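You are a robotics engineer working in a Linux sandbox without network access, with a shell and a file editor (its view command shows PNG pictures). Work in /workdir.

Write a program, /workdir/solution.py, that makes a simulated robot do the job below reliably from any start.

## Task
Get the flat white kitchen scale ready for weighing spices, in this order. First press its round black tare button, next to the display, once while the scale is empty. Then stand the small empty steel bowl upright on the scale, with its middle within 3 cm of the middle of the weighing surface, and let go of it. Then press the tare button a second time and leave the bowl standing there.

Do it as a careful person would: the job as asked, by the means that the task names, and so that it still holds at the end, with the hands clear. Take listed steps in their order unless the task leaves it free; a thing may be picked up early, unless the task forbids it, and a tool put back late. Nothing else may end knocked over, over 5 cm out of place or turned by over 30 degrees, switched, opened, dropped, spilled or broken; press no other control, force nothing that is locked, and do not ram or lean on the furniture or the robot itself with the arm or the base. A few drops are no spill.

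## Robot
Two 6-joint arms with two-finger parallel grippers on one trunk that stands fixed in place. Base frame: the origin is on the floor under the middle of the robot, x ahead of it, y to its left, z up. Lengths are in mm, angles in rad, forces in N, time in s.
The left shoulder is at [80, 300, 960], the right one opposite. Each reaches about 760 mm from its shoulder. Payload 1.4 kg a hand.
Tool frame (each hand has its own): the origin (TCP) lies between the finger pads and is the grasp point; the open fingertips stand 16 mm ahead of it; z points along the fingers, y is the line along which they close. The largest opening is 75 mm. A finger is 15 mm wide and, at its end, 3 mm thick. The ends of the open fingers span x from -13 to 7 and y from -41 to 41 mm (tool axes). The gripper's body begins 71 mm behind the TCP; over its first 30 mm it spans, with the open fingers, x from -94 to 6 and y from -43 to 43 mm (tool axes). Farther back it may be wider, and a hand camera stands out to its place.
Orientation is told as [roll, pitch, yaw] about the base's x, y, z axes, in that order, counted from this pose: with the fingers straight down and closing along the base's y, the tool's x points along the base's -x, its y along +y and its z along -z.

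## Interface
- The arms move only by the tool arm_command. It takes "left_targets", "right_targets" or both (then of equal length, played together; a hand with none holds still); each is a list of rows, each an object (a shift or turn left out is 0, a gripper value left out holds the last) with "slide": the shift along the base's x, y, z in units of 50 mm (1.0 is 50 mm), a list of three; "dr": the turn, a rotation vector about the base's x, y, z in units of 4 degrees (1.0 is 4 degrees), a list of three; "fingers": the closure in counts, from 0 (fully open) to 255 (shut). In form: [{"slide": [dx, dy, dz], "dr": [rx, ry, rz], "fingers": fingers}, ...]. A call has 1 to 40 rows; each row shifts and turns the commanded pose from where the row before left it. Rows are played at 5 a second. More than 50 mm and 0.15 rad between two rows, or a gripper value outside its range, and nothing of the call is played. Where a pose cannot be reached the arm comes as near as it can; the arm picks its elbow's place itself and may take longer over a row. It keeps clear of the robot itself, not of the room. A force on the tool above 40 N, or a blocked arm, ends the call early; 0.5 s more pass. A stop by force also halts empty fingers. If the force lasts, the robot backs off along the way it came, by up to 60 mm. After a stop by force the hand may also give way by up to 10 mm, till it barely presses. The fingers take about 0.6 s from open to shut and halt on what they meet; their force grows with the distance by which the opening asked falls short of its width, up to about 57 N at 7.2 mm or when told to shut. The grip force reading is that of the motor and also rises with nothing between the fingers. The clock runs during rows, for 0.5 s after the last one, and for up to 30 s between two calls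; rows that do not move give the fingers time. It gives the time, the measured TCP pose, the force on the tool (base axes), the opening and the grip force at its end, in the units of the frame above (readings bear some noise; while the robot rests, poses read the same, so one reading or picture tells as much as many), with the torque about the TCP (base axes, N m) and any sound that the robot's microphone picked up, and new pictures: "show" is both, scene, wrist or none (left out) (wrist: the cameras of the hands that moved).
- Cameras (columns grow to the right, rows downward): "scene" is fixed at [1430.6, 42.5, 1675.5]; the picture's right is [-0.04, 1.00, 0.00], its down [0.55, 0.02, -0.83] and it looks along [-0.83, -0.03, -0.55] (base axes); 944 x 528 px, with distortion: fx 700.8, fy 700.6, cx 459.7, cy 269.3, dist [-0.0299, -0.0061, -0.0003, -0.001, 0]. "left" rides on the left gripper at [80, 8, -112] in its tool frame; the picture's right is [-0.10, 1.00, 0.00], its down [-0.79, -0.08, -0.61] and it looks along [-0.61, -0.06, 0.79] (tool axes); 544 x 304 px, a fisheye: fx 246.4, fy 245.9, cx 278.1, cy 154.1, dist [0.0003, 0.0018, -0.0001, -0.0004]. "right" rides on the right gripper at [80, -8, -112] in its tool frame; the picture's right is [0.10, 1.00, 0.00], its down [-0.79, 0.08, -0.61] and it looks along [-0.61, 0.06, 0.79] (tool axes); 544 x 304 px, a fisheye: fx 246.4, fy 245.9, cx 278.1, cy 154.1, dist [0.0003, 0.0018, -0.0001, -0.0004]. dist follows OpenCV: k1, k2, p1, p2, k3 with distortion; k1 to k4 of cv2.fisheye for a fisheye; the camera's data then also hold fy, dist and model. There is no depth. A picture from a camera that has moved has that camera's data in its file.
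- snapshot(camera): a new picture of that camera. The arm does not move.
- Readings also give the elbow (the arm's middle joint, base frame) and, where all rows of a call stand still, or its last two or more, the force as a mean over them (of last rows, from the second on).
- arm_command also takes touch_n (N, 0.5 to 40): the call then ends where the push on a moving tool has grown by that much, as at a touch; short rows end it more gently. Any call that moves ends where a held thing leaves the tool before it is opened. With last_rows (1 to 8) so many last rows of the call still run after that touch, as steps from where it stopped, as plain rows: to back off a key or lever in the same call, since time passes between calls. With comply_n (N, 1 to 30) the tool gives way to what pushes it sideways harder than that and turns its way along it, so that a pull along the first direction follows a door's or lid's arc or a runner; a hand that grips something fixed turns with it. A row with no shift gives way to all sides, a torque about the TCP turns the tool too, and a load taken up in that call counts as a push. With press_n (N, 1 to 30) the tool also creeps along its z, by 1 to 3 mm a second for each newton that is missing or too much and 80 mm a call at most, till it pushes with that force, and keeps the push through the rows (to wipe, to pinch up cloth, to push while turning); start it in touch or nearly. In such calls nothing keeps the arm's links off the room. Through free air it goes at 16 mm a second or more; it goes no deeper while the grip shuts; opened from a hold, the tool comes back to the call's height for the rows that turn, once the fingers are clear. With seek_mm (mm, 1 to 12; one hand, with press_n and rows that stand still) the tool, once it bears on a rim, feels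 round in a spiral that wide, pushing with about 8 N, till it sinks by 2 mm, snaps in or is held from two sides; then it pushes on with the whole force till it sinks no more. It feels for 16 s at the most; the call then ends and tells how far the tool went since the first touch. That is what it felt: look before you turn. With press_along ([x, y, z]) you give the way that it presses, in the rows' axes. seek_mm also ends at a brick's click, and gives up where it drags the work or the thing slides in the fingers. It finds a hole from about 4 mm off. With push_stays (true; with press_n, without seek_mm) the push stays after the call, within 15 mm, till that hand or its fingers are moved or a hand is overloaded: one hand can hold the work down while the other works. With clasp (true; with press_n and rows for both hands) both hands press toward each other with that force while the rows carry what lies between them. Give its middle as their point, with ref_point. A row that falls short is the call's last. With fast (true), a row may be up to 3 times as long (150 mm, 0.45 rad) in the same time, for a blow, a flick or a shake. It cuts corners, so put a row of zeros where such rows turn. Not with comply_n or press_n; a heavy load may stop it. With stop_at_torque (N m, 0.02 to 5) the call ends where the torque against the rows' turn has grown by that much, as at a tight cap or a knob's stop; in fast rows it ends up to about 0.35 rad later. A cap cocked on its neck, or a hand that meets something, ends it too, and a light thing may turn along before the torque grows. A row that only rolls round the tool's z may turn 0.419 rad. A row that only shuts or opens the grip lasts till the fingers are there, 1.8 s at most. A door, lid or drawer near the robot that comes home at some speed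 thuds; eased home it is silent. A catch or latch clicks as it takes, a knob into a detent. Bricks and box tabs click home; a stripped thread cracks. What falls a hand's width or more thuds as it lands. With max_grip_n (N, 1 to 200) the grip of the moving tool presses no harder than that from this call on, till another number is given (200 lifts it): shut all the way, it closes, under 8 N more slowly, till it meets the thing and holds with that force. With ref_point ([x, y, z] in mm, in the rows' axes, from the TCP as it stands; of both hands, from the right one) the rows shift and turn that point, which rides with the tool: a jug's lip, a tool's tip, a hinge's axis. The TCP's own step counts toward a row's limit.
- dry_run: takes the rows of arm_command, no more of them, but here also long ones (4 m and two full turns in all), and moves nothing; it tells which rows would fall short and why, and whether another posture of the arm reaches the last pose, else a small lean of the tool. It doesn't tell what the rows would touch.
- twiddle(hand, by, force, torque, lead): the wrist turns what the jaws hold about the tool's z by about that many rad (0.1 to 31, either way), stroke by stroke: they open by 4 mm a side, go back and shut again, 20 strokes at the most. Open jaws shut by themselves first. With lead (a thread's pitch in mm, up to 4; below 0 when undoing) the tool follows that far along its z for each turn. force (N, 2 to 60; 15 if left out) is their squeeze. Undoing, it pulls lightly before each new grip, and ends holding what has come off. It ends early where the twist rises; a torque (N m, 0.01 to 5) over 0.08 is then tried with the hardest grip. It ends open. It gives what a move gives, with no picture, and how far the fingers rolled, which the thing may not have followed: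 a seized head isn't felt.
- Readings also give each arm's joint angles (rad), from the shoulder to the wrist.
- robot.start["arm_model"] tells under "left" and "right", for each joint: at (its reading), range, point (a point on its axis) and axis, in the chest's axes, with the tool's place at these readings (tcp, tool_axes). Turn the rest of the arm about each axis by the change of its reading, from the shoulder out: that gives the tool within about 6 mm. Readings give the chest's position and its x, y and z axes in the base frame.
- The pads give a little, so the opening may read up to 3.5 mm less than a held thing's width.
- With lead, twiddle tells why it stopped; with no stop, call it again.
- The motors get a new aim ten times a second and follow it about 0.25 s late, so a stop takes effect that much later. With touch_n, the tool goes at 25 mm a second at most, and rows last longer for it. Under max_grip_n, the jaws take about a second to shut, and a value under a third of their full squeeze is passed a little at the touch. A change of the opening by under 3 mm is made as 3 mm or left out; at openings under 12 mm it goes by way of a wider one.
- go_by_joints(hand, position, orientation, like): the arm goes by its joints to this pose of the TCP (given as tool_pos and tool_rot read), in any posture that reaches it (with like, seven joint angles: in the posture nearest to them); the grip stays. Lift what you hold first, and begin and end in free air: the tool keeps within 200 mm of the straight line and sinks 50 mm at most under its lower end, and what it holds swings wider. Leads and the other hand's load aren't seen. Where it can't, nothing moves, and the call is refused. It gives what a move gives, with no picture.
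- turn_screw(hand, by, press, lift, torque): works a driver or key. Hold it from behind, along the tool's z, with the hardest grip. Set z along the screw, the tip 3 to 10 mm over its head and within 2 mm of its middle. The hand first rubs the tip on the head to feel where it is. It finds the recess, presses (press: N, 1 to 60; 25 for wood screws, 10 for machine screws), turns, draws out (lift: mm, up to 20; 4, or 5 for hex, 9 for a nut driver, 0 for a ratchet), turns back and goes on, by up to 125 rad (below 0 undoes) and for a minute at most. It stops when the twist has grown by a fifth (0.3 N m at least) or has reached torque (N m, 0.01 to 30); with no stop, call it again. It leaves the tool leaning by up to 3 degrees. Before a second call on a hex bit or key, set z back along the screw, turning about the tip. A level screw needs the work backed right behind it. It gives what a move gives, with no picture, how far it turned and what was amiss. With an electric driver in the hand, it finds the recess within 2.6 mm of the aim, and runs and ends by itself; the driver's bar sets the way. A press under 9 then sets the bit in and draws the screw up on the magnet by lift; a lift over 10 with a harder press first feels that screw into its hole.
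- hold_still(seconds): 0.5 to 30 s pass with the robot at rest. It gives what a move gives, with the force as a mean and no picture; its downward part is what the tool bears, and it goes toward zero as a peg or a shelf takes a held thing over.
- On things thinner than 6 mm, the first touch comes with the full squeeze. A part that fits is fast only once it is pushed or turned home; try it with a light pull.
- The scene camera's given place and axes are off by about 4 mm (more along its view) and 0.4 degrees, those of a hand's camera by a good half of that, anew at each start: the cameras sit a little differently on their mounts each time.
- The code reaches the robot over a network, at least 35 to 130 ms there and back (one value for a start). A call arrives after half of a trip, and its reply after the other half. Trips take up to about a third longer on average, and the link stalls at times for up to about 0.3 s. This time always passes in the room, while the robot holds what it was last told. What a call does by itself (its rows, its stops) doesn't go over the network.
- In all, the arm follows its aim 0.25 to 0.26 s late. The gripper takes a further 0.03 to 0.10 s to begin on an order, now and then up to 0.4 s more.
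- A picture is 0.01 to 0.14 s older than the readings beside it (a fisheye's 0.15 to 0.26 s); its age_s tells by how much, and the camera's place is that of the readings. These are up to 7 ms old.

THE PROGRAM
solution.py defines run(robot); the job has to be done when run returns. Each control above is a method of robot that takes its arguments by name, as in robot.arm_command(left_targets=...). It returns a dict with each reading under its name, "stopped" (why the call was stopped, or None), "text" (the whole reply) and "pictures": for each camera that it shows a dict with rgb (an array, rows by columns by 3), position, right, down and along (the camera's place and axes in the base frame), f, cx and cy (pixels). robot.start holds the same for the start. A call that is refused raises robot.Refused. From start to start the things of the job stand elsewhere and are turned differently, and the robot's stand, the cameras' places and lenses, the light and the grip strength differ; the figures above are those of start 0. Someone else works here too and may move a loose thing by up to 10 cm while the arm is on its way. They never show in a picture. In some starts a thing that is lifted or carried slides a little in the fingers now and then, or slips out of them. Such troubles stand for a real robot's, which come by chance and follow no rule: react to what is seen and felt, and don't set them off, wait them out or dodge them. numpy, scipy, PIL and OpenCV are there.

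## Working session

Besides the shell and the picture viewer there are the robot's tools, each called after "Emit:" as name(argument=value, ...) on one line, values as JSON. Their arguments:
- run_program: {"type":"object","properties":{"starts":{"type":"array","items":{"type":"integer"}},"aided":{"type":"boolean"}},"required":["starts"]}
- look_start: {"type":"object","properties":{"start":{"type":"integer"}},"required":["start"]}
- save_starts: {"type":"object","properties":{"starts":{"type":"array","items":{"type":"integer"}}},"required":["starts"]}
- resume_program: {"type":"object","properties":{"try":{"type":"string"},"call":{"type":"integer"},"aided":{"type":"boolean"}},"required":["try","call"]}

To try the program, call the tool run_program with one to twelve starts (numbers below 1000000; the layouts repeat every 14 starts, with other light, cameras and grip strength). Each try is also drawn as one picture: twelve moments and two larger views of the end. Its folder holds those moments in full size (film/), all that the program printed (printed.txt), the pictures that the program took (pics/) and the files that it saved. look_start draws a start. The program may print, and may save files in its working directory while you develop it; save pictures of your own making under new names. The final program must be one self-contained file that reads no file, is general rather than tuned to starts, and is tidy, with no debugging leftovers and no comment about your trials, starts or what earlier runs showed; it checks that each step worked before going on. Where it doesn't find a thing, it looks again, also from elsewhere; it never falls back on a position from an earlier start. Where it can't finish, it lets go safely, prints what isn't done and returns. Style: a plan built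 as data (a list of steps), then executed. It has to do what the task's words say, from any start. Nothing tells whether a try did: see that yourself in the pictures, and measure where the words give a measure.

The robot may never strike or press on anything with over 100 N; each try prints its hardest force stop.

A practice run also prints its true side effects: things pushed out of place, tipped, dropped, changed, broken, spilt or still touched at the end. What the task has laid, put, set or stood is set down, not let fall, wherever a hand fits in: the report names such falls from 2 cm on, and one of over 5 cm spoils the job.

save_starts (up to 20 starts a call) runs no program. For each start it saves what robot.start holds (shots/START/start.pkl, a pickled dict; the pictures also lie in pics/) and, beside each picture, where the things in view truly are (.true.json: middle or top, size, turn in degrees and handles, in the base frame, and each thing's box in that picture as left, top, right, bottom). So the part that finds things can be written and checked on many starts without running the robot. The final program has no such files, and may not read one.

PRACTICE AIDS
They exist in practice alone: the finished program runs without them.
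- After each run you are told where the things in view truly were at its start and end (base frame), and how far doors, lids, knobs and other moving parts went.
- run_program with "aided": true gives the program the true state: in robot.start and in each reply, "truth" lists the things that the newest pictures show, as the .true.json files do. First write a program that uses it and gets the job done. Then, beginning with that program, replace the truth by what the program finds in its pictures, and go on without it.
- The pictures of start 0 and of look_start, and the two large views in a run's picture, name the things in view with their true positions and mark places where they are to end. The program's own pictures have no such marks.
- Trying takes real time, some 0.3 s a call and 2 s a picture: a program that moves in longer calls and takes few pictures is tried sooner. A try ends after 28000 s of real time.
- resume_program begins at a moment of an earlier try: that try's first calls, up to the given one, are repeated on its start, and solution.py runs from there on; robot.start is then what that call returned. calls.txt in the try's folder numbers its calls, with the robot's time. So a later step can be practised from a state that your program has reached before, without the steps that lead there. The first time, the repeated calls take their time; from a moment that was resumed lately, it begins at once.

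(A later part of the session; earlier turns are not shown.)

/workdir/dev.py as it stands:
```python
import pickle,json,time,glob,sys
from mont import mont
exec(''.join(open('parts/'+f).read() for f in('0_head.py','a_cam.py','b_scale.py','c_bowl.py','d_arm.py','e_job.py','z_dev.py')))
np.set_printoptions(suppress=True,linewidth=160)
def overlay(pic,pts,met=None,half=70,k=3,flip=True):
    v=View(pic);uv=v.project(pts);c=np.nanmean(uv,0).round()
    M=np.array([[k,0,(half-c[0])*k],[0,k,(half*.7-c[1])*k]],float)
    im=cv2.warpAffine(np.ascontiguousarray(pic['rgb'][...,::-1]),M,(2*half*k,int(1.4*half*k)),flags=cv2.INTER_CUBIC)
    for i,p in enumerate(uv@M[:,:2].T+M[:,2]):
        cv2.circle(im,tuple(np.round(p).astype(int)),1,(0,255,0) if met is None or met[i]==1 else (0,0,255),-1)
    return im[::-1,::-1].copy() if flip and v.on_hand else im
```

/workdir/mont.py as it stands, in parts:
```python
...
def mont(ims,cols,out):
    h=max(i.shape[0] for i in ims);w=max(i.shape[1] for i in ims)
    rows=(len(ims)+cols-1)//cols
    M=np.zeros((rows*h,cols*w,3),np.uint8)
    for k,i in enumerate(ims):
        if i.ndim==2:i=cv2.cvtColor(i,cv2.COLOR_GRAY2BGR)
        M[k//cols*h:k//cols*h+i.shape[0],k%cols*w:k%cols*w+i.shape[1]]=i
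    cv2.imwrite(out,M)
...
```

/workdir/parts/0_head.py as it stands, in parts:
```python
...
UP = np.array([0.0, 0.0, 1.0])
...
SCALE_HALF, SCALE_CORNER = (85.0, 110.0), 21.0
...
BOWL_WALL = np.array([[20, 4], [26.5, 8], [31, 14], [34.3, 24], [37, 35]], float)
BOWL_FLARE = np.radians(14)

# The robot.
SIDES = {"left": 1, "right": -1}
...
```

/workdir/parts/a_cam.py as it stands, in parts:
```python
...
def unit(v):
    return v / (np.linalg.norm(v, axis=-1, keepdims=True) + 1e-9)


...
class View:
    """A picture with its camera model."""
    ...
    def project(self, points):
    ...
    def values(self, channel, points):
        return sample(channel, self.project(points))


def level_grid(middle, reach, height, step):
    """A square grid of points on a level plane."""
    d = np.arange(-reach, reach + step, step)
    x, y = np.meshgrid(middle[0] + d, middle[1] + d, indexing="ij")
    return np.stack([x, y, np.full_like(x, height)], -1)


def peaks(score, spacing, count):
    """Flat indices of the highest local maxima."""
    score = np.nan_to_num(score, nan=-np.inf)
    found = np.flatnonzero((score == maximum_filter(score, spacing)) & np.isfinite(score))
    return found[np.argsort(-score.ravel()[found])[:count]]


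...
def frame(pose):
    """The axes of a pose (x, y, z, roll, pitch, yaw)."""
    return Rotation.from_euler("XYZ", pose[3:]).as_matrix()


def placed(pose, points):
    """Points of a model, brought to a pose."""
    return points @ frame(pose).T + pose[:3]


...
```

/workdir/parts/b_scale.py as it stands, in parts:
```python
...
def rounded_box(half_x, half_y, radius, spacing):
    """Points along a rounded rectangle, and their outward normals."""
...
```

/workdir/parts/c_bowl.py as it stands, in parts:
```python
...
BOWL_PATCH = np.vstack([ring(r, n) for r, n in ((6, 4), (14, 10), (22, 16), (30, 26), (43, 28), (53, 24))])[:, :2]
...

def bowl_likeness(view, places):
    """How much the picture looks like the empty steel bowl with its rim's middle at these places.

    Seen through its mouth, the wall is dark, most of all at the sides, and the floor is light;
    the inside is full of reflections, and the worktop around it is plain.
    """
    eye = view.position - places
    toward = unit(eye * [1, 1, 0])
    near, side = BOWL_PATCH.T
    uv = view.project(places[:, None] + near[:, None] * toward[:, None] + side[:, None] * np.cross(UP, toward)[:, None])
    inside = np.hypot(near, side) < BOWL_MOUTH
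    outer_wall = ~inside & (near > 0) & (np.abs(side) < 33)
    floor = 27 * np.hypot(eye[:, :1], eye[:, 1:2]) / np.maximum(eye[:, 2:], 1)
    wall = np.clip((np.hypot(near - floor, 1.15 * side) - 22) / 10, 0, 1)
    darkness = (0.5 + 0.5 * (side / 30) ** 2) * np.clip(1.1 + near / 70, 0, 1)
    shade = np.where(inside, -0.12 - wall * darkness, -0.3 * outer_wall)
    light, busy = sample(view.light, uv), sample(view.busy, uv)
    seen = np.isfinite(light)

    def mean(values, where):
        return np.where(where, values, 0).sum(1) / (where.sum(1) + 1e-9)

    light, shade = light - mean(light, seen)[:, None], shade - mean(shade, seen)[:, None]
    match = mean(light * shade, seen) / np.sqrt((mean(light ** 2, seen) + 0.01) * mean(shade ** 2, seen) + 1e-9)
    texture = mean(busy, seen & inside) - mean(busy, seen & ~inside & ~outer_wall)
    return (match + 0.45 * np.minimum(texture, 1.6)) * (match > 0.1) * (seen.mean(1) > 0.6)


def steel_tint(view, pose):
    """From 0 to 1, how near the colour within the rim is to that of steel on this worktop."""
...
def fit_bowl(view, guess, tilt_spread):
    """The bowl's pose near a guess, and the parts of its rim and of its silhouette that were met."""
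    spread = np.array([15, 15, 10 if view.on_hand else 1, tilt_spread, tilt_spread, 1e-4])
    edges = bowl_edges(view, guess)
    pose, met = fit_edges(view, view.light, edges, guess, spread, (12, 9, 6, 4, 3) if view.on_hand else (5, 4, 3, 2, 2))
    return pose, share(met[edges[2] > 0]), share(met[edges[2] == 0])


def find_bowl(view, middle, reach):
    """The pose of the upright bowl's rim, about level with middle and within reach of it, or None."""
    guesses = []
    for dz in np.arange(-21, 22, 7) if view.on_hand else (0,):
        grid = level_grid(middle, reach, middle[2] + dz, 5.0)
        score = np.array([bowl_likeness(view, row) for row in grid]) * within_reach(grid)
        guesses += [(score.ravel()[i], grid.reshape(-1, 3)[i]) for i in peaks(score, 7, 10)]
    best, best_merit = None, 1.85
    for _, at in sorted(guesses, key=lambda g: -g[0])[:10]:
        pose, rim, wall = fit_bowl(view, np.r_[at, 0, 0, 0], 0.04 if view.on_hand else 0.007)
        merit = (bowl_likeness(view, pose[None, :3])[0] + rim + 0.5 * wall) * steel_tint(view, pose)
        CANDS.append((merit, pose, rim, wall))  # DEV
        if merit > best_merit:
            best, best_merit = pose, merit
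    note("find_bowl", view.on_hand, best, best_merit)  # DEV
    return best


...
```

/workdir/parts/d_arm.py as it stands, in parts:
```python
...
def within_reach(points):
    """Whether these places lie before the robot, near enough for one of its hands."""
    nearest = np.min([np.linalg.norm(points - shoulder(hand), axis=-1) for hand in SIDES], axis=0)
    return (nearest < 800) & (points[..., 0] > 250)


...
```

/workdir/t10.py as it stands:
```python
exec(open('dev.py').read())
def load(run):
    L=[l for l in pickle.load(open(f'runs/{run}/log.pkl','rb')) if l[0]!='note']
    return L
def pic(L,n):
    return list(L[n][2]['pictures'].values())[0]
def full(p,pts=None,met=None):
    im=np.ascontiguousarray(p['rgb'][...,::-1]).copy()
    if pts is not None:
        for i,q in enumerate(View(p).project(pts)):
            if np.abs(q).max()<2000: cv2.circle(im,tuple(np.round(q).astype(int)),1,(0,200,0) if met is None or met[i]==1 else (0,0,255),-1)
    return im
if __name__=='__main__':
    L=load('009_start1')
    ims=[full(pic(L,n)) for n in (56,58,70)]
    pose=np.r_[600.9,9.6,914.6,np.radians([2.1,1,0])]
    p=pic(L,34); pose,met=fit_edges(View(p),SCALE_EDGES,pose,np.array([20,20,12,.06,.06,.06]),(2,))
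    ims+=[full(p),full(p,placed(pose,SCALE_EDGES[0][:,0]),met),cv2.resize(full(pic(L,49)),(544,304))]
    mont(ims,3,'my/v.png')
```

Emit:
run_program(starts=[36,37,38,39,40,41,42,43], aided=true)

```text
start 36: the program ran to its end; ended at 170 s after 95 calls; force stops 0; side effects: none; picture: runs/022_start36/film.png
truly, at the start (base frame, mm): kitchen scale tare button middle [605.0, -176.0, 919.0], slid to -0.0 (shut 0.0, open 2.0); small steel bowl middle [414.0, 81.0, 918.0], turned -16.0 degrees; kitchen scale pan top [550.0, -72.0, 918.0], turned 0.0 degrees; spoon middle [615.0, 150.0, 909.0], turned 86.0 degrees; small dough ball middle [648.0, 379.0, 914.0]; pastry brush middle [705.0, 170.0, 906.0], turned 94.0 degrees
truly, at the end (base frame, mm): kitchen scale tare button middle [605.0, -176.0, 919.0], slid to -0.0 (shut 0.0, open 2.0); small steel bowl middle [550.0, -72.0, 936.0], turned -61.0 degrees; kitchen scale pan top [550.0, -72.0, 918.0], turned 0.0 degrees
truly, parts that move: kitchen scale tare button slides from 0 (shut) to 2 (open) mm: -0 at the start, -0 to 2 on the way, -0 at the end
dropped at -5
Done: the bowl stands on the tared scale.
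clicks 2 grips 2 []

start 37: the program ran to its end; ended at 174 s after 100 calls; force stops 0; side effects: none; picture: runs/022_start37/film.png
truly, at the start (base frame, mm): kitchen scale tare button middle [655.0, -126.0, 919.0], slid to -0.0 (shut 0.0, open 2.0); small steel bowl middle [547.0, 211.0, 918.0], turned 34.0 degrees; kitchen scale pan top [600.0, -22.0, 918.0], turned 0.0 degrees; spoon middle [665.0, 200.0, 909.0], turned 86.0 degrees; kitchen scale middle [600.0, -40.0, 909.0], turned 0.0 degrees; small dough ball middle [698.0, 429.0, 914.0]
truly, at the end (base frame, mm): kitchen scale tare button middle [655.0, -126.0, 919.0], slid to -0.0 (shut 0.0, open 2.0); small steel bowl middle [599.0, -24.0, 936.0], turned 59.0 degrees; kitchen scale pan top [600.0, -22.0, 918.0], turned 0.0 degrees
truly, parts that move: kitchen scale tare button slides from 0 (shut) to 2 (open) mm: -0 at the start, -0 to 2 on the way, -0 at the end; dial turns from 0 (shut) to 355 (open) degrees: 0 at the start, 0 to 0 on the way, 0 at the end
dropped at 12
Done: the bowl stands on the tared scale.
clicks 2 grips 2 []

start 38: the program ran to its end; ended at 296 s after 141 calls; force stops 0; side effects: none; picture: runs/022_start38/film.png
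truly, at the start (base frame, mm): kitchen scale tare button middle [655.0, -176.0, 919.0], slid to -0.0 (shut 0.0, open 2.0); small steel bowl middle [437.0, 34.0, 918.0], turned -46.0 degrees; kitchen scale pan top [600.0, -72.0, 918.0], turned 0.0 degrees; kitchen scale middle [600.0, -90.0, 909.0], turned 0.0 degrees; spoon middle [665.0, 150.0, 909.0], turned 86.0 degrees; small dough ball middle [698.0, 379.0, 914.0]
truly, at the end (base frame, mm): kitchen scale tare button middle [655.0, -176.0, 919.0], slid to -0.0 (shut 0.0, open 2.0); small steel bowl middle [612.0, -82.0, 936.0], turned -82.0 degrees; kitchen scale pan top [600.0, -72.0, 918.0], turned 0.0 degrees
truly, parts that move: kitchen scale tare button slides from 0 (shut) to 2 (open) mm: -0 at the start, -0 to 1.9 on the way, -0 at the end; dial turns from 0 (shut) to 355 (open) degrees: 0 at the start, 0 to 0 on the way, 0 at the end
dropped at 6
Done: the bowl stands on the tared scale.
clicks 2 grips 2 []

start 39: the program ran to its end; ended at 197 s after 93 calls; force stops 0; side effects: none; picture: runs/022_start39/film.png
truly, at the start (base frame, mm): kitchen scale tare button middle [655.0, -126.0, 919.0], slid to -0.0 (shut 0.0, open 2.0); small steel bowl middle [393.0, 195.0, 918.0], turned 33.0 degrees; kitchen scale pan top [600.0, -22.0, 918.0], turned 0.0 degrees; spoon middle [665.0, 200.0, 909.0], turned 86.0 degrees; kitchen scale middle [600.0, -40.0, 909.0], turned 0.0 degrees; small dough ball middle [698.0, 429.0, 914.0]
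truly, at the end (base frame, mm): kitchen scale tare button middle [655.0, -126.0, 919.0], slid to -0.0 (shut 0.0, open 2.0); small steel bowl middle [520.0, 88.0, 927.0], turned 1.0 degrees; kitchen scale pan top [600.0, -22.0, 918.0], turned 0.0 degrees
truly, parts that move: kitchen scale tare button slides from 0 (shut) to 2 (open) mm: -0 at the start, -0 to 2 on the way, -0 at the end; dial turns from 0 (shut) to 355 (open) degrees: 0 at the start, 0 to 0 on the way, 0 at the end
dropped at -5
Stopped: the bowl was not found standing upright. Not done: stand the bowl in the middle of the pan; press tare with the bowl on the scale; see that the bowl still stands there; take the hands away.
clicks 1 grips 1 []

start 40: the program ran to its end; ended at 203 s after 92 calls; force stops 0; side effects: none; picture: runs/022_start40/film.png
truly, at the start (base frame, mm): kitchen scale tare button middle [655.0, -76.0, 919.0], slid to -0.0 (shut 0.0, open 2.0); small steel bowl middle [524.0, 255.0, 918.0], turned 56.0 degrees; kitchen scale pan top [600.0, 28.0, 918.0], turned 0.0 degrees; spoon middle [665.0, 250.0, 909.0], turned 86.0 degrees; kitchen scale middle [600.0, 10.0, 909.0], turned 0.0 degrees; small dough ball middle [698.0, 479.0, 914.0]
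truly, at the end (base frame, mm): kitchen scale tare button middle [655.0, -76.0, 919.0], slid to -0.0 (shut 0.0, open 2.0); small steel bowl middle [595.0, 139.0, 927.0], turned 29.0 degrees; kitchen scale pan top [600.0, 28.0, 918.0], turned 0.0 degrees
truly, parts that move: kitchen scale tare button slides from 0 (shut) to 2 (open) mm: -0 at the start, -0 to 1.7 on the way, -0 at the end; dial turns from 0 (shut) to 355 (open) degrees: 0 at the start, 0 to 0 on the way, 0 at the end
dropped at 12
Stopped: the bowl was not found standing upright. Not done: stand the bowl in the middle of the pan; press tare with the bowl on the scale; see that the bowl still stands there; take the hands away.
clicks 1 grips 1 []

start 41: the program ran to its end; ended at 188 s after 89 calls; force stops 0; side effects: none; picture: runs/022_start41/film.png
truly, at the start (base frame, mm): kitchen scale tare button middle [655.0, -126.0, 919.0], slid to -0.0 (shut 0.0, open 2.0); small steel bowl middle [479.0, 289.0, 918.0], turned 80.0 degrees; kitchen scale pan top [600.0, -22.0, 918.0], turned 0.0 degrees; spoon middle [665.0, 200.0, 909.0], turned 86.0 degrees; kitchen scale middle [600.0, -40.0, 909.0], turned 0.0 degrees; small dough ball middle [698.0, 429.0, 914.0]
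truly, at the end (base frame, mm): kitchen scale tare button middle [655.0, -126.0, 919.0], slid to -0.0 (shut 0.0, open 2.0); small steel bowl middle [581.0, 92.0, 926.0], turned 84.0 degrees; kitchen scale pan top [600.0, -22.0, 918.0], turned 0.0 degrees
truly, parts that move: kitchen scale tare button slides from 0 (shut) to 2 (open) mm: -0 at the start, -0 to 1.9 on the way, -0 at the end; dial turns from 0 (shut) to 355 (open) degrees: 0 at the start, 0 to 0 on the way, 0 at the end
dropped at -5
Stopped: the bowl was not found standing upright. Not done: stand the bowl in the middle of the pan; press tare with the bowl on the scale; see that the bowl still stands there; take the hands away.
clicks 1 grips 1 []

start 42: the program ran to its end; ended at 201 s after 89 calls; force stops 0; side effects: none; picture: runs/022_start42/film.png
truly, at the start (base frame, mm): kitchen scale tare button middle [655.0, -176.0, 919.0], slid to -0.0 (shut 0.0, open 2.0); small steel bowl middle [450.0, 122.0, 918.0], turned -20.0 degrees; kitchen scale pan top [600.0, -72.0, 918.0], turned 0.0 degrees; kitchen scale middle [600.0, -90.0, 909.0], turned 0.0 degrees; spoon middle [665.0, 150.0, 909.0], turned 86.0 degrees; small dough ball middle [698.0, 379.0, 914.0]
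truly, at the end (base frame, mm): kitchen scale tare button middle [655.0, -176.0, 919.0], slid to -0.0 (shut 0.0, open 2.0); small steel bowl middle [525.0, 38.0, 927.0], turned -9.0 degrees; kitchen scale pan top [600.0, -72.0, 918.0], turned 0.0 degrees
truly, parts that move: kitchen scale tare button slides from 0 (shut) to 2 (open) mm: -0 at the start, -0 to 2 on the way, -0 at the end; dial turns from 0 (shut) to 355 (open) degrees: 0 at the start, 0 to 0 on the way, 0 at the end
dropped at 2
Stopped: the bowl was not found standing upright. Not done: stand the bowl in the middle of the pan; press tare with the bowl on the scale; see that the bowl still stands there; take the hands away.
clicks 1 grips 1 []

start 43: the program ran to its end; ended at 168 s after 97 calls; force stops 0; side effects: none; picture: runs/022_start43/film.png
truly, at the start (base frame, mm): kitchen scale tare button middle [655.0, -76.0, 919.0], slid to -0.0 (shut 0.0, open 2.0); small steel bowl middle [470.0, 318.0, 918.0], turned -125.0 degrees; kitchen scale pan top [600.0, 28.0, 918.0], turned 0.0 degrees; spoon middle [665.0, 250.0, 909.0], turned 86.0 degrees; kitchen scale middle [600.0, 10.0, 909.0], turned 0.0 degrees; small dough ball middle [698.0, 479.0, 914.0]; pastry brush middle [755.0, 270.0, 906.0], turned 94.0 degrees
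truly, at the end (base frame, mm): kitchen scale tare button middle [655.0, -76.0, 919.0], slid to -0.0 (shut 0.0, open 2.0); small steel bowl middle [595.0, 33.0, 936.0], turned -170.0 degrees; kitchen scale pan top [600.0, 28.0, 918.0], turned 0.0 degrees
truly, parts that move: kitchen scale tare button slides from 0 (shut) to 2 (open) mm: -0 at the start, -0 to 2 on the way, -0 at the end; dial turns from 0 (shut) to 355 (open) degrees: 0 at the start, 0 to 0 on the way, 0 at the end
dropped at -2
Done: the bowl stands on the tared scale.
clicks 2 grips 2 []
```

```bash
cd /workdir && for s in 38 39 40 41 42; do echo == $s; grep -A400 dropped runs/022_start$s/dev.txt | grep -E "look|find_bowl" | cut -c1-110 | head -14; done; cat > t25.py <<'EOF'
exec(open('t10.py').read().split("if __name__")[0])
ims=[]
for s in (38,39,40,41,42):
    LL=pickle.load(open(f'runs/022_start{s}/log.pkl','rb'))
    k=[i for i,l in enumerate(LL) if l[0]=='note' and l[1][0]=='dropped'][0]
    sn=[l for l in LL[k:] if l[0]=='snapshot']
    sc=[l for l in sn if l[1]['camera']=='scene'][0]; h=[l for l in sn if l[1]['camera']!='scene']
    for l in (sc,h[0],h[1]):
        t=[t for t in l[2]['truth'] if t['name']=='small steel bowl']
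        if s==39: print(t)
        c=np.array((t or [t for t in sc[2]['truth'] if t['name']=='small steel bowl'])[0]['centre'],float)
        p=list(l[2]['pictures'].values())[0]
        ims.append(overlay(p,c[None],None,*((40,5) if l is sc else (100,2))))
mont(ims,3,'my/v.png')
EOF
python3 t25.py
```

```text
== 38
44 look right truth [492.0, -21.0, 926.0] 29 
   find_bowl True None 1.85
46 look scene truth [492.0, -21.0, 926.0] 29 
   find_bowl False [496.8  -4.8 937.    0.   -0.   -0. ] 1.89
48 look right truth [492.0, -21.0, 926.0] 29 
   find_bowl True None 1.85
51 look left truth [492.0, -21.0, 926.0] 29 
   find_bowl True [487.7 -37.4 953.    0.    0.   -0. ] 1.9
54 look right truth [492.0, -21.0, 926.0] 29 
   find_bowl True None 1.85
57 look left truth [492.0, -21.0, 926.0] 29 
   find_bowl True None 1.85
59 look left truth [492.0, -21.0, 926.0] 29 
   find_bowl True None 1.85
== 39
50 look left truth [520.0, 88.0, 927.0] 34 
   find_bowl True None 1.85
52 look scene truth [520.0, 88.0, 927.0] 34 
   find_bowl False None 1.85
54 look left truth [520.0, 88.0, 927.0] 34 
   find_bowl True None 1.85
56 look left truth [520.0, 88.0, 927.0] 34 
   find_bowl True [533.7  79.1 919.2   0.   -0.   -0. ] 2.17
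58 look left truth [520.0, 88.0, 927.0] 34 
   find_bowl True None 1.85
60 look left truth [520.0, 88.0, 927.0] 34 
   find_bowl True None 1.85
62 look left truth [520.0, 88.0, 927.0] 34 
   find_bowl True None 1.85
== 40
53 look left truth [595.0, 139.0, 927.0] 35 
   find_bowl True None 1.85
55 look scene truth [595.0, 139.0, 927.0] 35 
   find_bowl False None 1.85
57 look left truth [595.0, 139.0, 927.0] 35 
   find_bowl True None 1.85
59 look left truth [595.0, 139.0, 927.0] 35 
   find_bowl True None 1.85
61 look left truth [595.0, 139.0, 927.0] 35 
   find_bowl True None 1.85
63 look left truth [595.0, 139.0, 927.0] 35 
   find_bowl True None 1.85
66 look right truth [595.0, 139.0, 927.0] 35 
   find_bowl True None 1.85
== 41
50 look left truth [581.0, 92.0, 926.0] 31 
   find_bowl True None 1.85
52 look scene truth [581.0, 92.0, 926.0] 31 
   find_bowl False None 1.85
54 look left truth [581.0, 92.0, 926.0] 31 
   find_bowl True None 1.85
56 look left truth [581.0, 92.0, 926.0] 31 
   find_bowl True None 1.85
58 look left truth [581.0, 92.0, 926.0] 31 
   find_bowl True None 1.85
60 look left truth [581.0, 92.0, 926.0] 31 
   find_bowl True None 1.85
63 look right truth [581.0, 92.0, 926.0] 31 
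   find_bowl True None 1.85
== 42
46 look right truth [525.0, 38.0, 927.0] 35 
   find_bowl True None 1.85
48 look scene truth [525.0, 38.0, 927.0] 35 
   find_bowl False None 1.85
50 look left truth [525.0, 38.0, 927.0] 35 
   find_bowl True None 1.85
52 look left truth [525.0, 38.0, 927.0] 35 
   find_bowl True None 1.85
54 look left truth [525.0, 38.0, 927.0] 35 
   find_bowl True None 1.85
56 look left truth [525.0, 38.0, 927.0] 35 
   find_bowl True None 1.85
59 look right truth [525.0, 38.0, 927.0] 35 
   find_bowl True None 1.85
[{'name': 'small steel bowl', 'centre': [520.0, 88.0, 927.0], 'size': [76.0, 74.0, 37.0], 'yaw': 1.0, 'tilt': 34, 'foot_top_z': [887.0, 967.0]}]
[{'name': 'small steel bowl', 'centre': [520.0, 88.0, 927.0], 'size': [76.0, 74.0, 37.0], 'yaw': 1.0, 'tilt': 34, 'foot_top_z': [887.0, 967.0]}]
[{'name': 'small steel bowl', 'centre': [520.0, 88.0, 927.0], 'size': [76.0, 74.0, 37.0], 'yaw': 1.0, 'tilt': 34, 'foot_top_z': [887.0, 967.0]}]
```

View /workdir/my/v.png

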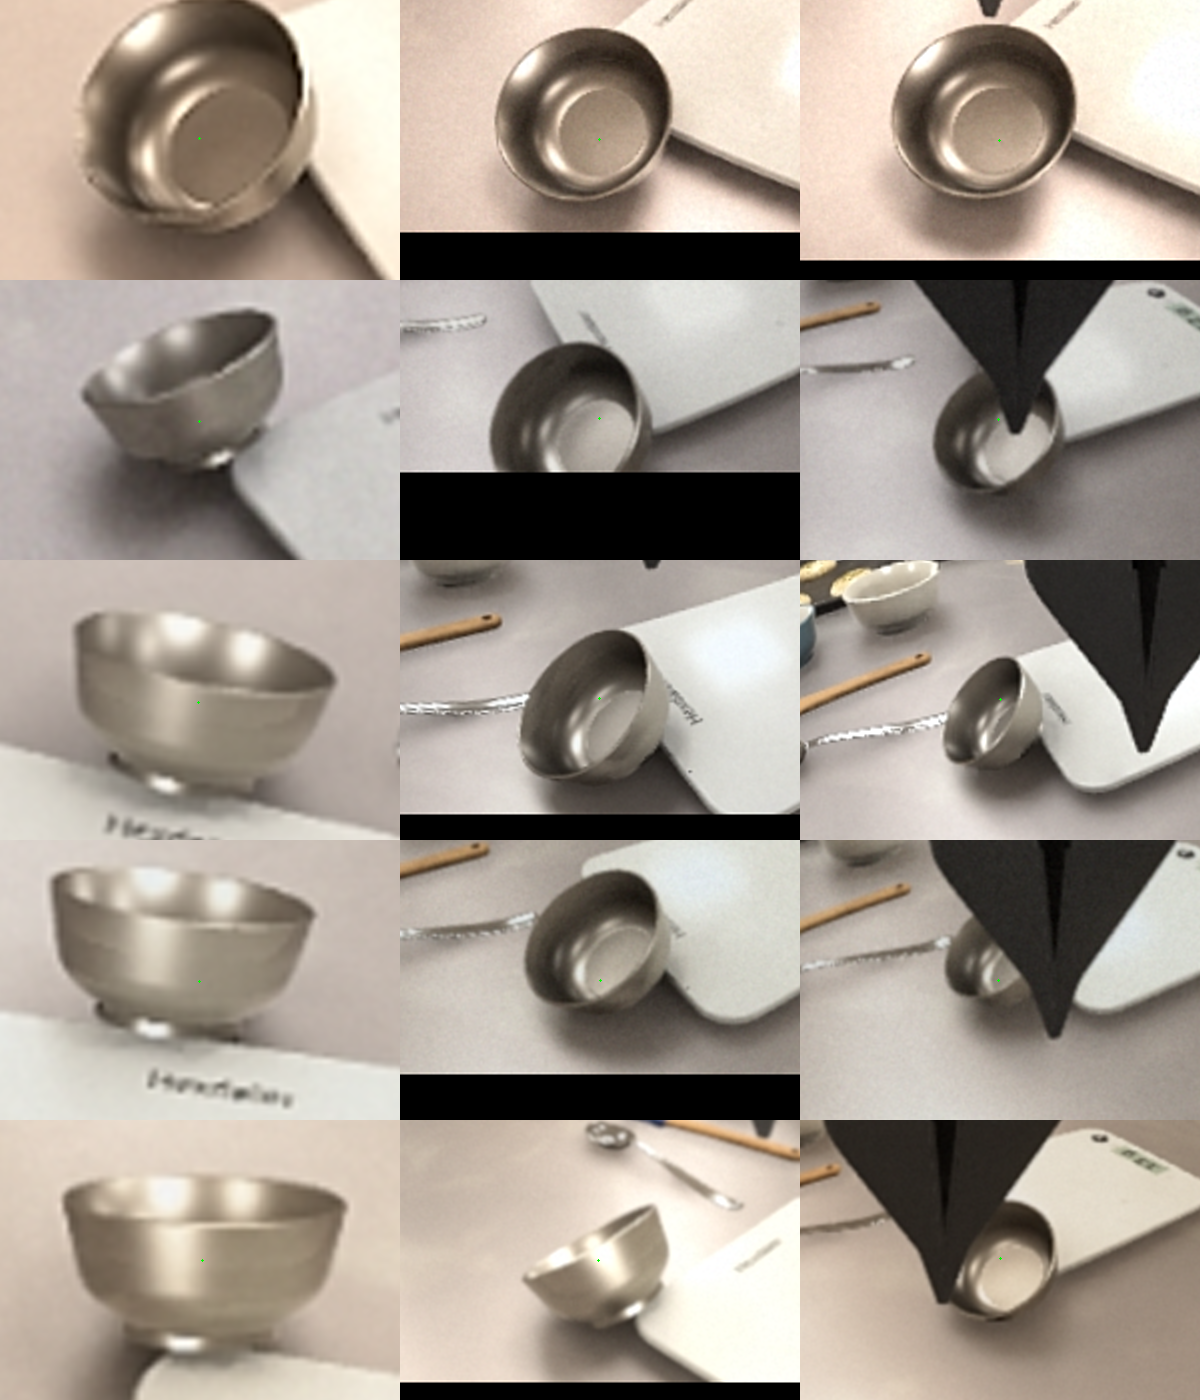

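```bash
cd /workdir && cp -r parts parts_v1 && python3 - <<'EOF'
def sub(p,a,b):
    s=open(p).read(); assert s.count(a)==1,(p,a,s.count(a)); open(p,'w').write(s.replace(a,b))
p='parts/c_bowl.py'
sub(p,'''def bowl_likeness(view, places):
    """How much the picture looks like the empty steel bowl with its rim's middle at these places.
''','''def bowl_likeness(view, poses):
    """How much the picture looks like the empty steel bowl with its rim at each of these poses.
''')
sub(p,'''    eye = view.position - places
    toward = unit(eye * [1, 1, 0])
    near, side = BOWL_PATCH.T
    uv = view.project(places[:, None] + near[:, None] * toward[:, None] + side[:, None] * np.cross(UP, toward)[:, None])
''','''    eye, up = view.position - poses[:, :3], frame(poses)[..., 2]
    height = (eye * up).sum(1, keepdims=True)
    toward = unit(eye - height * up)
    near, side = BOWL_PATCH.T
    uv = view.project(poses[:, None, :3] + BOWL_PATCH @ np.stack([toward, np.cross(up, toward)], 1))
''')
sub(p,'''    floor = 27 * np.hypot(eye[:, :1], eye[:, 1:2]) / np.maximum(eye[:, 2:], 1)
''','''    floor = 27 * (eye * toward).sum(1, keepdims=True) / np.maximum(height, 1)
''')
sub(p,'''def find_bowl(view, middle, reach):
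    """The pose of the upright bowl's rim, about level with middle and within reach of it, or None."""
    guesses = []
    for dz in np.arange(-21, 22, 7) if view.on_hand else (0,):
        grid = level_grid(middle, reach, middle[2] + dz, 5.0)
        score = np.array([bowl_likeness(view, row) for row in grid]) * within_reach(grid)
        guesses += [(score.ravel()[i], grid.reshape(-1, 3)[i]) for i in peaks(score, 7, 10)]
    best, best_merit = None, 1.85
    for _, at in sorted(guesses, key=lambda g: -g[0])[:10]:
        pose, rim, wall = fit_bowl(view, np.r_[at, 0, 0, 0], 0.04 if view.on_hand else 0.007)
        merit = (bowl_likeness(view, pose[None, :3])[0] + rim + 0.5 * wall) * steel_tint(view, pose)
''','''def leaning_poses(scale):
    """A table of the rim's poses with the bowl's foot on the scale's edge, as after a slip there."""
    edge, out = rounded_box(*SCALE_HALF, SCALE_CORNER, 6)
    edge, out = placed(scale, edge), out @ frame(scale).T
    angles = Rotation.from_rotvec(LEANING_TILT * np.cross(UP, out)).as_euler("XYZ")
    return np.array([np.hstack([edge + (LEANING_OUT + more) * out + LEANING_UP * UP, angles])
                     for more in range(-15, 16, 5)])


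def bowl_guesses(view, table, count):
    """The likeliest of a table of poses, also a little higher and lower for a hand's camera."""
    guesses = []
    for dz in np.arange(-21, 22, 7) if view.on_hand else (0,):
        poses = table + [0, 0, dz, 0, 0, 0]
        score = np.array([bowl_likeness(view, row) for row in poses]) * within_reach(poses[..., :3])
        guesses += [(score.ravel()[i], poses.reshape(-1, 6)[i]) for i in peaks(score, 7, count)]
    return [pose for _, pose in sorted(guesses, key=lambda guess: -guess[0])[:count]]


def find_bowl(view, middle, reach, scale=None):
    """The pose of the bowl's rim, or None: upright within reach of middle, or leaning on the scale if given."""
    grid = level_grid(middle, reach, middle[2], 5.0)
    guesses = bowl_guesses(view, np.concatenate([grid, 0 * grid], -1), 10)
    if scale is not None:
        guesses += bowl_guesses(view, leaning_poses(scale), 6)
    best, best_merit = None, 1.85
    for guess in guesses:
        pose, rim, wall = fit_bowl(view, guess, 0.04 if view.on_hand else 0.007)
        merit = (bowl_likeness(view, pose[None])[0] + rim + 0.5 * wall) * steel_tint(view, pose)
''')
sub('parts/a_cam.py','from_euler("XYZ", pose[3:])','from_euler("XYZ", pose[..., 3:])')
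sub('parts/0_head.py','''BOWL_FLARE = np.radians(14)
''','''BOWL_FLARE = np.radians(14)
LEANING_TILT, LEANING_OUT, LEANING_UP = np.radians(32), 31.0, 24.5  # its rim from the scale's edge, if it leans there
''')
EOF
cat > t26.py <<'EOF'
exec(open('t10.py').read().split("if __name__")[0])
np.set_printoptions(suppress=True,precision=1,linewidth=200)
for s in (38,39,40,41,42):
    LL=pickle.load(open(f'runs/022_start{s}/log.pkl','rb'))
    k=[i for i,l in enumerate(LL) if l[0]=='note' and l[1][0]=='dropped'][0]
    scl=[l[1][2] for l in LL if l[0]=='note' and l[1][0]=='find_scale'][0]; scl=np.r_[scl[:2],918,0,0,np.radians(scl[5])]
    for l in [l for l in LL[k:] if l[0]=='snapshot'][:11]:
        t=[t for t in l[2]['truth'] if t['name']=='small steel bowl']
        if not t: continue
        v=View(list(l[2]['pictures'].values())[0]); CANDS.clear(); t0=time.time()
        b=find_bowl(v,np.r_[t[0]['centre'][:2],937],170,scl)
        up=max(CANDS[:-6],key=lambda c:c[0]); le=max(CANDS[-6:],key=lambda c:c[0])
        print(s,l[1]['camera'],t[0]['centre'],t[0]['tilt'],'upright %.2f'%up[0],'lean %.2f (%.2f %.2f)'%(le[0],le[2],le[3]),le[1][:3]-18.5*frame(le[1])[:,2]-t[0]['centre'],np.degrees(le[1][3:5]),'%.1fs'%(time.time()-t0), 'dist %.0f'%np.linalg.norm(v.position-t[0]['centre']))
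EOF
python3 t26.py
```

```text
38 right [492.0, -21.0, 926.0] 29 upright 1.79 lean 2.64 (0.83 0.96) [-2.4  1.6 11.5] [  0.4 -31.4] 0.9s dist 219
38 scene [492.0, -21.0, 926.0] 29 upright 1.90 lean 2.15 (0.50 0.80) [5.6 2.9 0.8] [  0.1 -32. ] 0.3s dist 918
38 right [492.0, -21.0, 926.0] 29 upright 1.79 lean 2.47 (0.77 1.00) [0.6 6.  9.2] [  1.1 -31.1] 0.9s dist 214
38 left [492.0, -21.0, 926.0] 29 upright 1.91 lean 2.08 (0.71 0.50) [-4.9 -2.2  6.2] [  0.  -31.7] 0.8s dist 313
38 right [492.0, -21.0, 926.0] 29 upright 1.81 lean 2.33 (0.81 0.73) [-3.6  3.1 11.7] [  0.8 -31.4] 0.9s dist 232
38 left [492.0, -21.0, 926.0] 29 upright 1.14 lean 1.23 (0.31 0.63) [-11.   25.6  13.5] [-10.5 -29.9] 0.8s dist 249
38 left [492.0, -21.0, 926.0] 29 upright 1.73 lean 2.18 (0.75 0.75) [-2.1 -0.8  8.3] [  0.2 -31.3] 0.9s dist 426
38 left [492.0, -21.0, 926.0] 29 upright 1.00 lean 0.63 (0.14 0.11) [ 197.  -182.3  -20.1] [30.7  9.4] 0.9s dist 383
38 right [492.0, -21.0, 926.0] 29 upright 1.84 lean 2.33 (0.60 0.82) [-0.7 11.4  7.6] [  0.9 -31.1] 0.9s dist 288
38 right [492.0, -21.0, 926.0] 29 upright 1.46 lean 2.17 (0.89 0.81) [ -1.  -11.8   7.9] [  0.4 -31.7] 0.8s dist 215
38 right [492.0, -21.0, 926.0] 29 upright 1.48 lean 2.42 (0.83 0.68) [-11.3  -1.2   8. ] [  0.9 -31.9] 0.9s dist 391
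39 left [520.0, 88.0, 927.0] 34 upright 1.74 lean 2.49 (0.79 0.69) [-0.3  8.9 -4.5] [-31.   -8.9] 0.9s dist 225
39 scene [520.0, 88.0, 927.0] 34 upright 1.59 lean 2.30 (0.54 0.90) [ 4.7  9.1 -0.2] [-30.6  -9.8] 0.3s dist 999
39 left [520.0, 88.0, 927.0] 34 upright 1.52 lean 1.76 (0.54 0.50) [ -4.8  -1.7 -11.9] [-26.6 -17.8] 0.8s dist 275
39 left [520.0, 88.0, 927.0] 34 upright 2.10 lean 1.39 (0.31 0.28) [ 205.6 -115.9   17.1] [-0.6 31.5] 0.8s dist 176
39 left [520.0, 88.0, 927.0] 34 upright 1.71 lean 2.29 (0.67 0.83) [  4.4   4.8 -11. ] [-30.5  -9.3] 0.9s dist 200
39 left [520.0, 88.0, 927.0] 34 upright 1.72 lean 1.55 (0.62 0.28) [ 179.9 -113.1   20.8] [ 0.3 30.5] 0.8s dist 359
39 left [520.0, 88.0, 927.0] 34 upright 1.50 lean 1.44 (0.46 0.25) [210.5 -68.9   7.2] [ 0.  30.1] 0.8s dist 292
39 right [520.0, 88.0, 927.0] 34 upright 1.29 lean 1.43 (0.23 0.82) [ 6.8  3.4 -2. ] [-31.1  -8.9] 0.9s dist 371
39 right [520.0, 88.0, 927.0] 34 upright 1.39 lean 1.49 (0.42 0.17) [105.1  15.   20.7] [-31.5  -0.3] 0.9s dist 308
39 right [520.0, 88.0, 927.0] 34 upright 1.65 lean 1.46 (0.38 0.33) [82.1  1.1 13.3] [-31.8  -0.5] 0.9s dist 491
39 right [520.0, 88.0, 927.0] 34 upright 1.02 lean 1.52 (0.54 0.15) [193.4   6.  -19.7] [-19.9  24.9] 0.9s dist 450
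40 left [595.0, 139.0, 927.0] 35 upright 1.69 lean 2.21 (0.62 0.78) [-5.5 -0.2 -8. ] [-34.1   1.2] 0.9s dist 228
40 scene [595.0, 139.0, 927.0] 35 upright 1.33 lean 2.05 (0.50 0.88) [-0.7 -3.9 -0.2] [-32.1   0.1] 0.3s dist 1008
40 left [595.0, 139.0, 927.0] 35 upright 1.81 lean 2.54 (0.85 0.74) [ -6.1   4.4 -12.1] [-34.1   1.6] 0.9s dist 319
40 left [595.0, 139.0, 927.0] 35 upright 1.59 lean 2.27 (0.69 0.74) [-3.2  1.7 -6.9] [-34.5   1.1] 0.8s dist 202
40 left [595.0, 139.0, 927.0] 35 upright 1.86 lean 2.38 (0.75 0.66) [-4.   2.8 -6.8] [-33.1   1.3] 0.8s dist 369
40 left [595.0, 139.0, 927.0] 35 upright 1.75 lean 2.22 (0.60 0.71) [-2.8 -0.5 -1. ] [-32.7   1.5] 0.8s dist 283
40 right [595.0, 139.0, 927.0] 35 upright 1.32 lean 1.12 (0.54 0.53) [104.4 -99.3   7.8] [ 0.2 32.7] 0.8s dist 450
40 right [595.0, 139.0, 927.0] 35 upright 1.44 lean 1.47 (0.60 0.15) [ 35.1   6.3 -21.4] [-30.2   0.8] 0.8s dist 376
40 right [595.0, 139.0, 927.0] 35 upright 1.40 lean 1.56 (0.65 0.15) [ 56.2  12.7 -22.2] [-30.6   0.6] 0.8s dist 566
40 right [595.0, 139.0, 927.0] 35 upright 0.96 lean 1.48 (0.50 0.10) [ 94.4 -30.4  19.6] [-9.6 29.1] 0.8s dist 513
40 scene [595.0, 139.0, 927.0] 35 upright 1.33 lean 2.07 (0.52 0.88) [-0.7 -3.8 -0.2] [-32.1   0.1] 0.3s dist 1008
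41 left [581.0, 92.0, 926.0] 31 upright 1.63 lean 2.28 (0.83 0.38) [ 1.5 -6.1 14.4] [-31.7  -0.4] 1.0s dist 248
41 scene [581.0, 92.0, 926.0] 31 upright 1.50 lean 1.74 (0.60 0.95) [-8.1  7.1  0.9] [-31.9   0.1] 0.3s dist 962
41 left [581.0, 92.0, 926.0] 31 upright 1.24 lean 1.26 (0.38 0.56) [ 43.7 -17.5 -16.3] [-32.8  -0.3] 1.0s dist 317
41 left [581.0, 92.0, 926.0] 31 upright 1.75 lean 2.25 (0.83 0.46) [ 3.6 -2.  12.1] [-31.4  -0.4] 0.9s dist 209
41 left [581.0, 92.0, 926.0] 31 upright 1.63 lean 2.27 (0.77 0.53) [ 0.3  5.9 11.4] [-31.2   0.1] 1.0s dist 387
41 left [581.0, 92.0, 926.0] 31 upright 1.56 lean 1.78 (0.50 0.73) [ 7.1 -4.4  5.2] [-31.7  -0.5] 0.9s dist 311
41 right [581.0, 92.0, 926.0] 31 upright 1.28 lean 1.14 (0.44 0.38) [ 84.1 -12.5  20.2] [-30.7  10. ] 0.9s dist 410
41 right [581.0, 92.0, 926.0] 31 upright 1.15 lean 1.19 (0.40 0.20) [ 94.8 -10.    4.2] [-19.4  25.3] 0.9s dist 330
41 right [581.0, 92.0, 926.0] 31 upright 1.58 lean 1.75 (0.71 0.35) [28.7  9.9 11.5] [-32.8  -0.3] 0.8s dist 521
41 right [581.0, 92.0, 926.0] 31 upright 1.28 lean 0.96 (0.19 0.62) [ -61.7 -242.     2.6] [30.7 -9.5] 0.8s dist 467
41 scene [581.0, 92.0, 926.0] 31 upright 1.46 lean 1.74 (0.58 0.97) [-8.1  7.2  0.8] [-31.9   0.1] 0.3s dist 962
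42 right [525.0, 38.0, 927.0] 35 upright 1.42 lean 1.53 (0.31 0.78) [  2.9  -5.1 -10.2] [-30.9  -9. ] 0.9s dist 249
42 scene [525.0, 38.0, 927.0] 35 upright 1.15 lean 1.64 (0.25 0.93) [ 1.3 -2.3 -0.1] [-30.8  -9.4] 0.3s dist 928
42 left [525.0, 38.0, 927.0] 35 upright 1.16 lean 1.53 (0.29 0.88) [-3.5  4.9 -0.1] [-30.3  -9.5] 0.9s dist 298
42 left [525.0, 38.0, 927.0] 35 upright 1.81 lean 2.26 (0.93 0.00) [ 1.4  3.4 -1.5] [-31.3  -8.2] 1.0s dist 208
42 left [525.0, 38.0, 927.0] 35 upright 1.77 lean 2.08 (0.56 0.54) [-1.7  1.3 -2. ] [-30.8  -8.7] 1.0s dist 391
42 left [525.0, 38.0, 927.0] 35 upright 1.14 lean 0.68 (0.06 0.11) [ 45.6   4.1 -13.9] [-32.1   0. ] 0.8s dist 337
42 right [525.0, 38.0, 927.0] 35 upright 1.08 lean 1.55 (0.35 0.75) [  4.   -6.4 -12.1] [-31.2  -9. ] 1.1s dist 341
42 right [525.0, 38.0, 927.0] 35 upright 1.33 lean 1.36 (0.40 0.20) [82.7 17.9 10.2] [-32.   -0.6] 1.0s dist 267
42 right [525.0, 38.0, 927.0] 35 upright 1.52 lean 1.56 (0.46 0.50) [82.5 11.5  6.3] [-31.7   0.7] 1.0s dist 449
42 right [525.0, 38.0, 927.0] 35 upright 1.22 lean 1.30 (0.52 0.45) [156.4 -31.6  25.2] [-11.2  30.4] 0.8s dist 404
42 scene [525.0, 38.0, 927.0] 35 upright 1.34 lean 1.67 (0.27 0.93) [ 1.3 -2.3 -0.1] [-30.8  -9.4] 0.3s dist 928
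```

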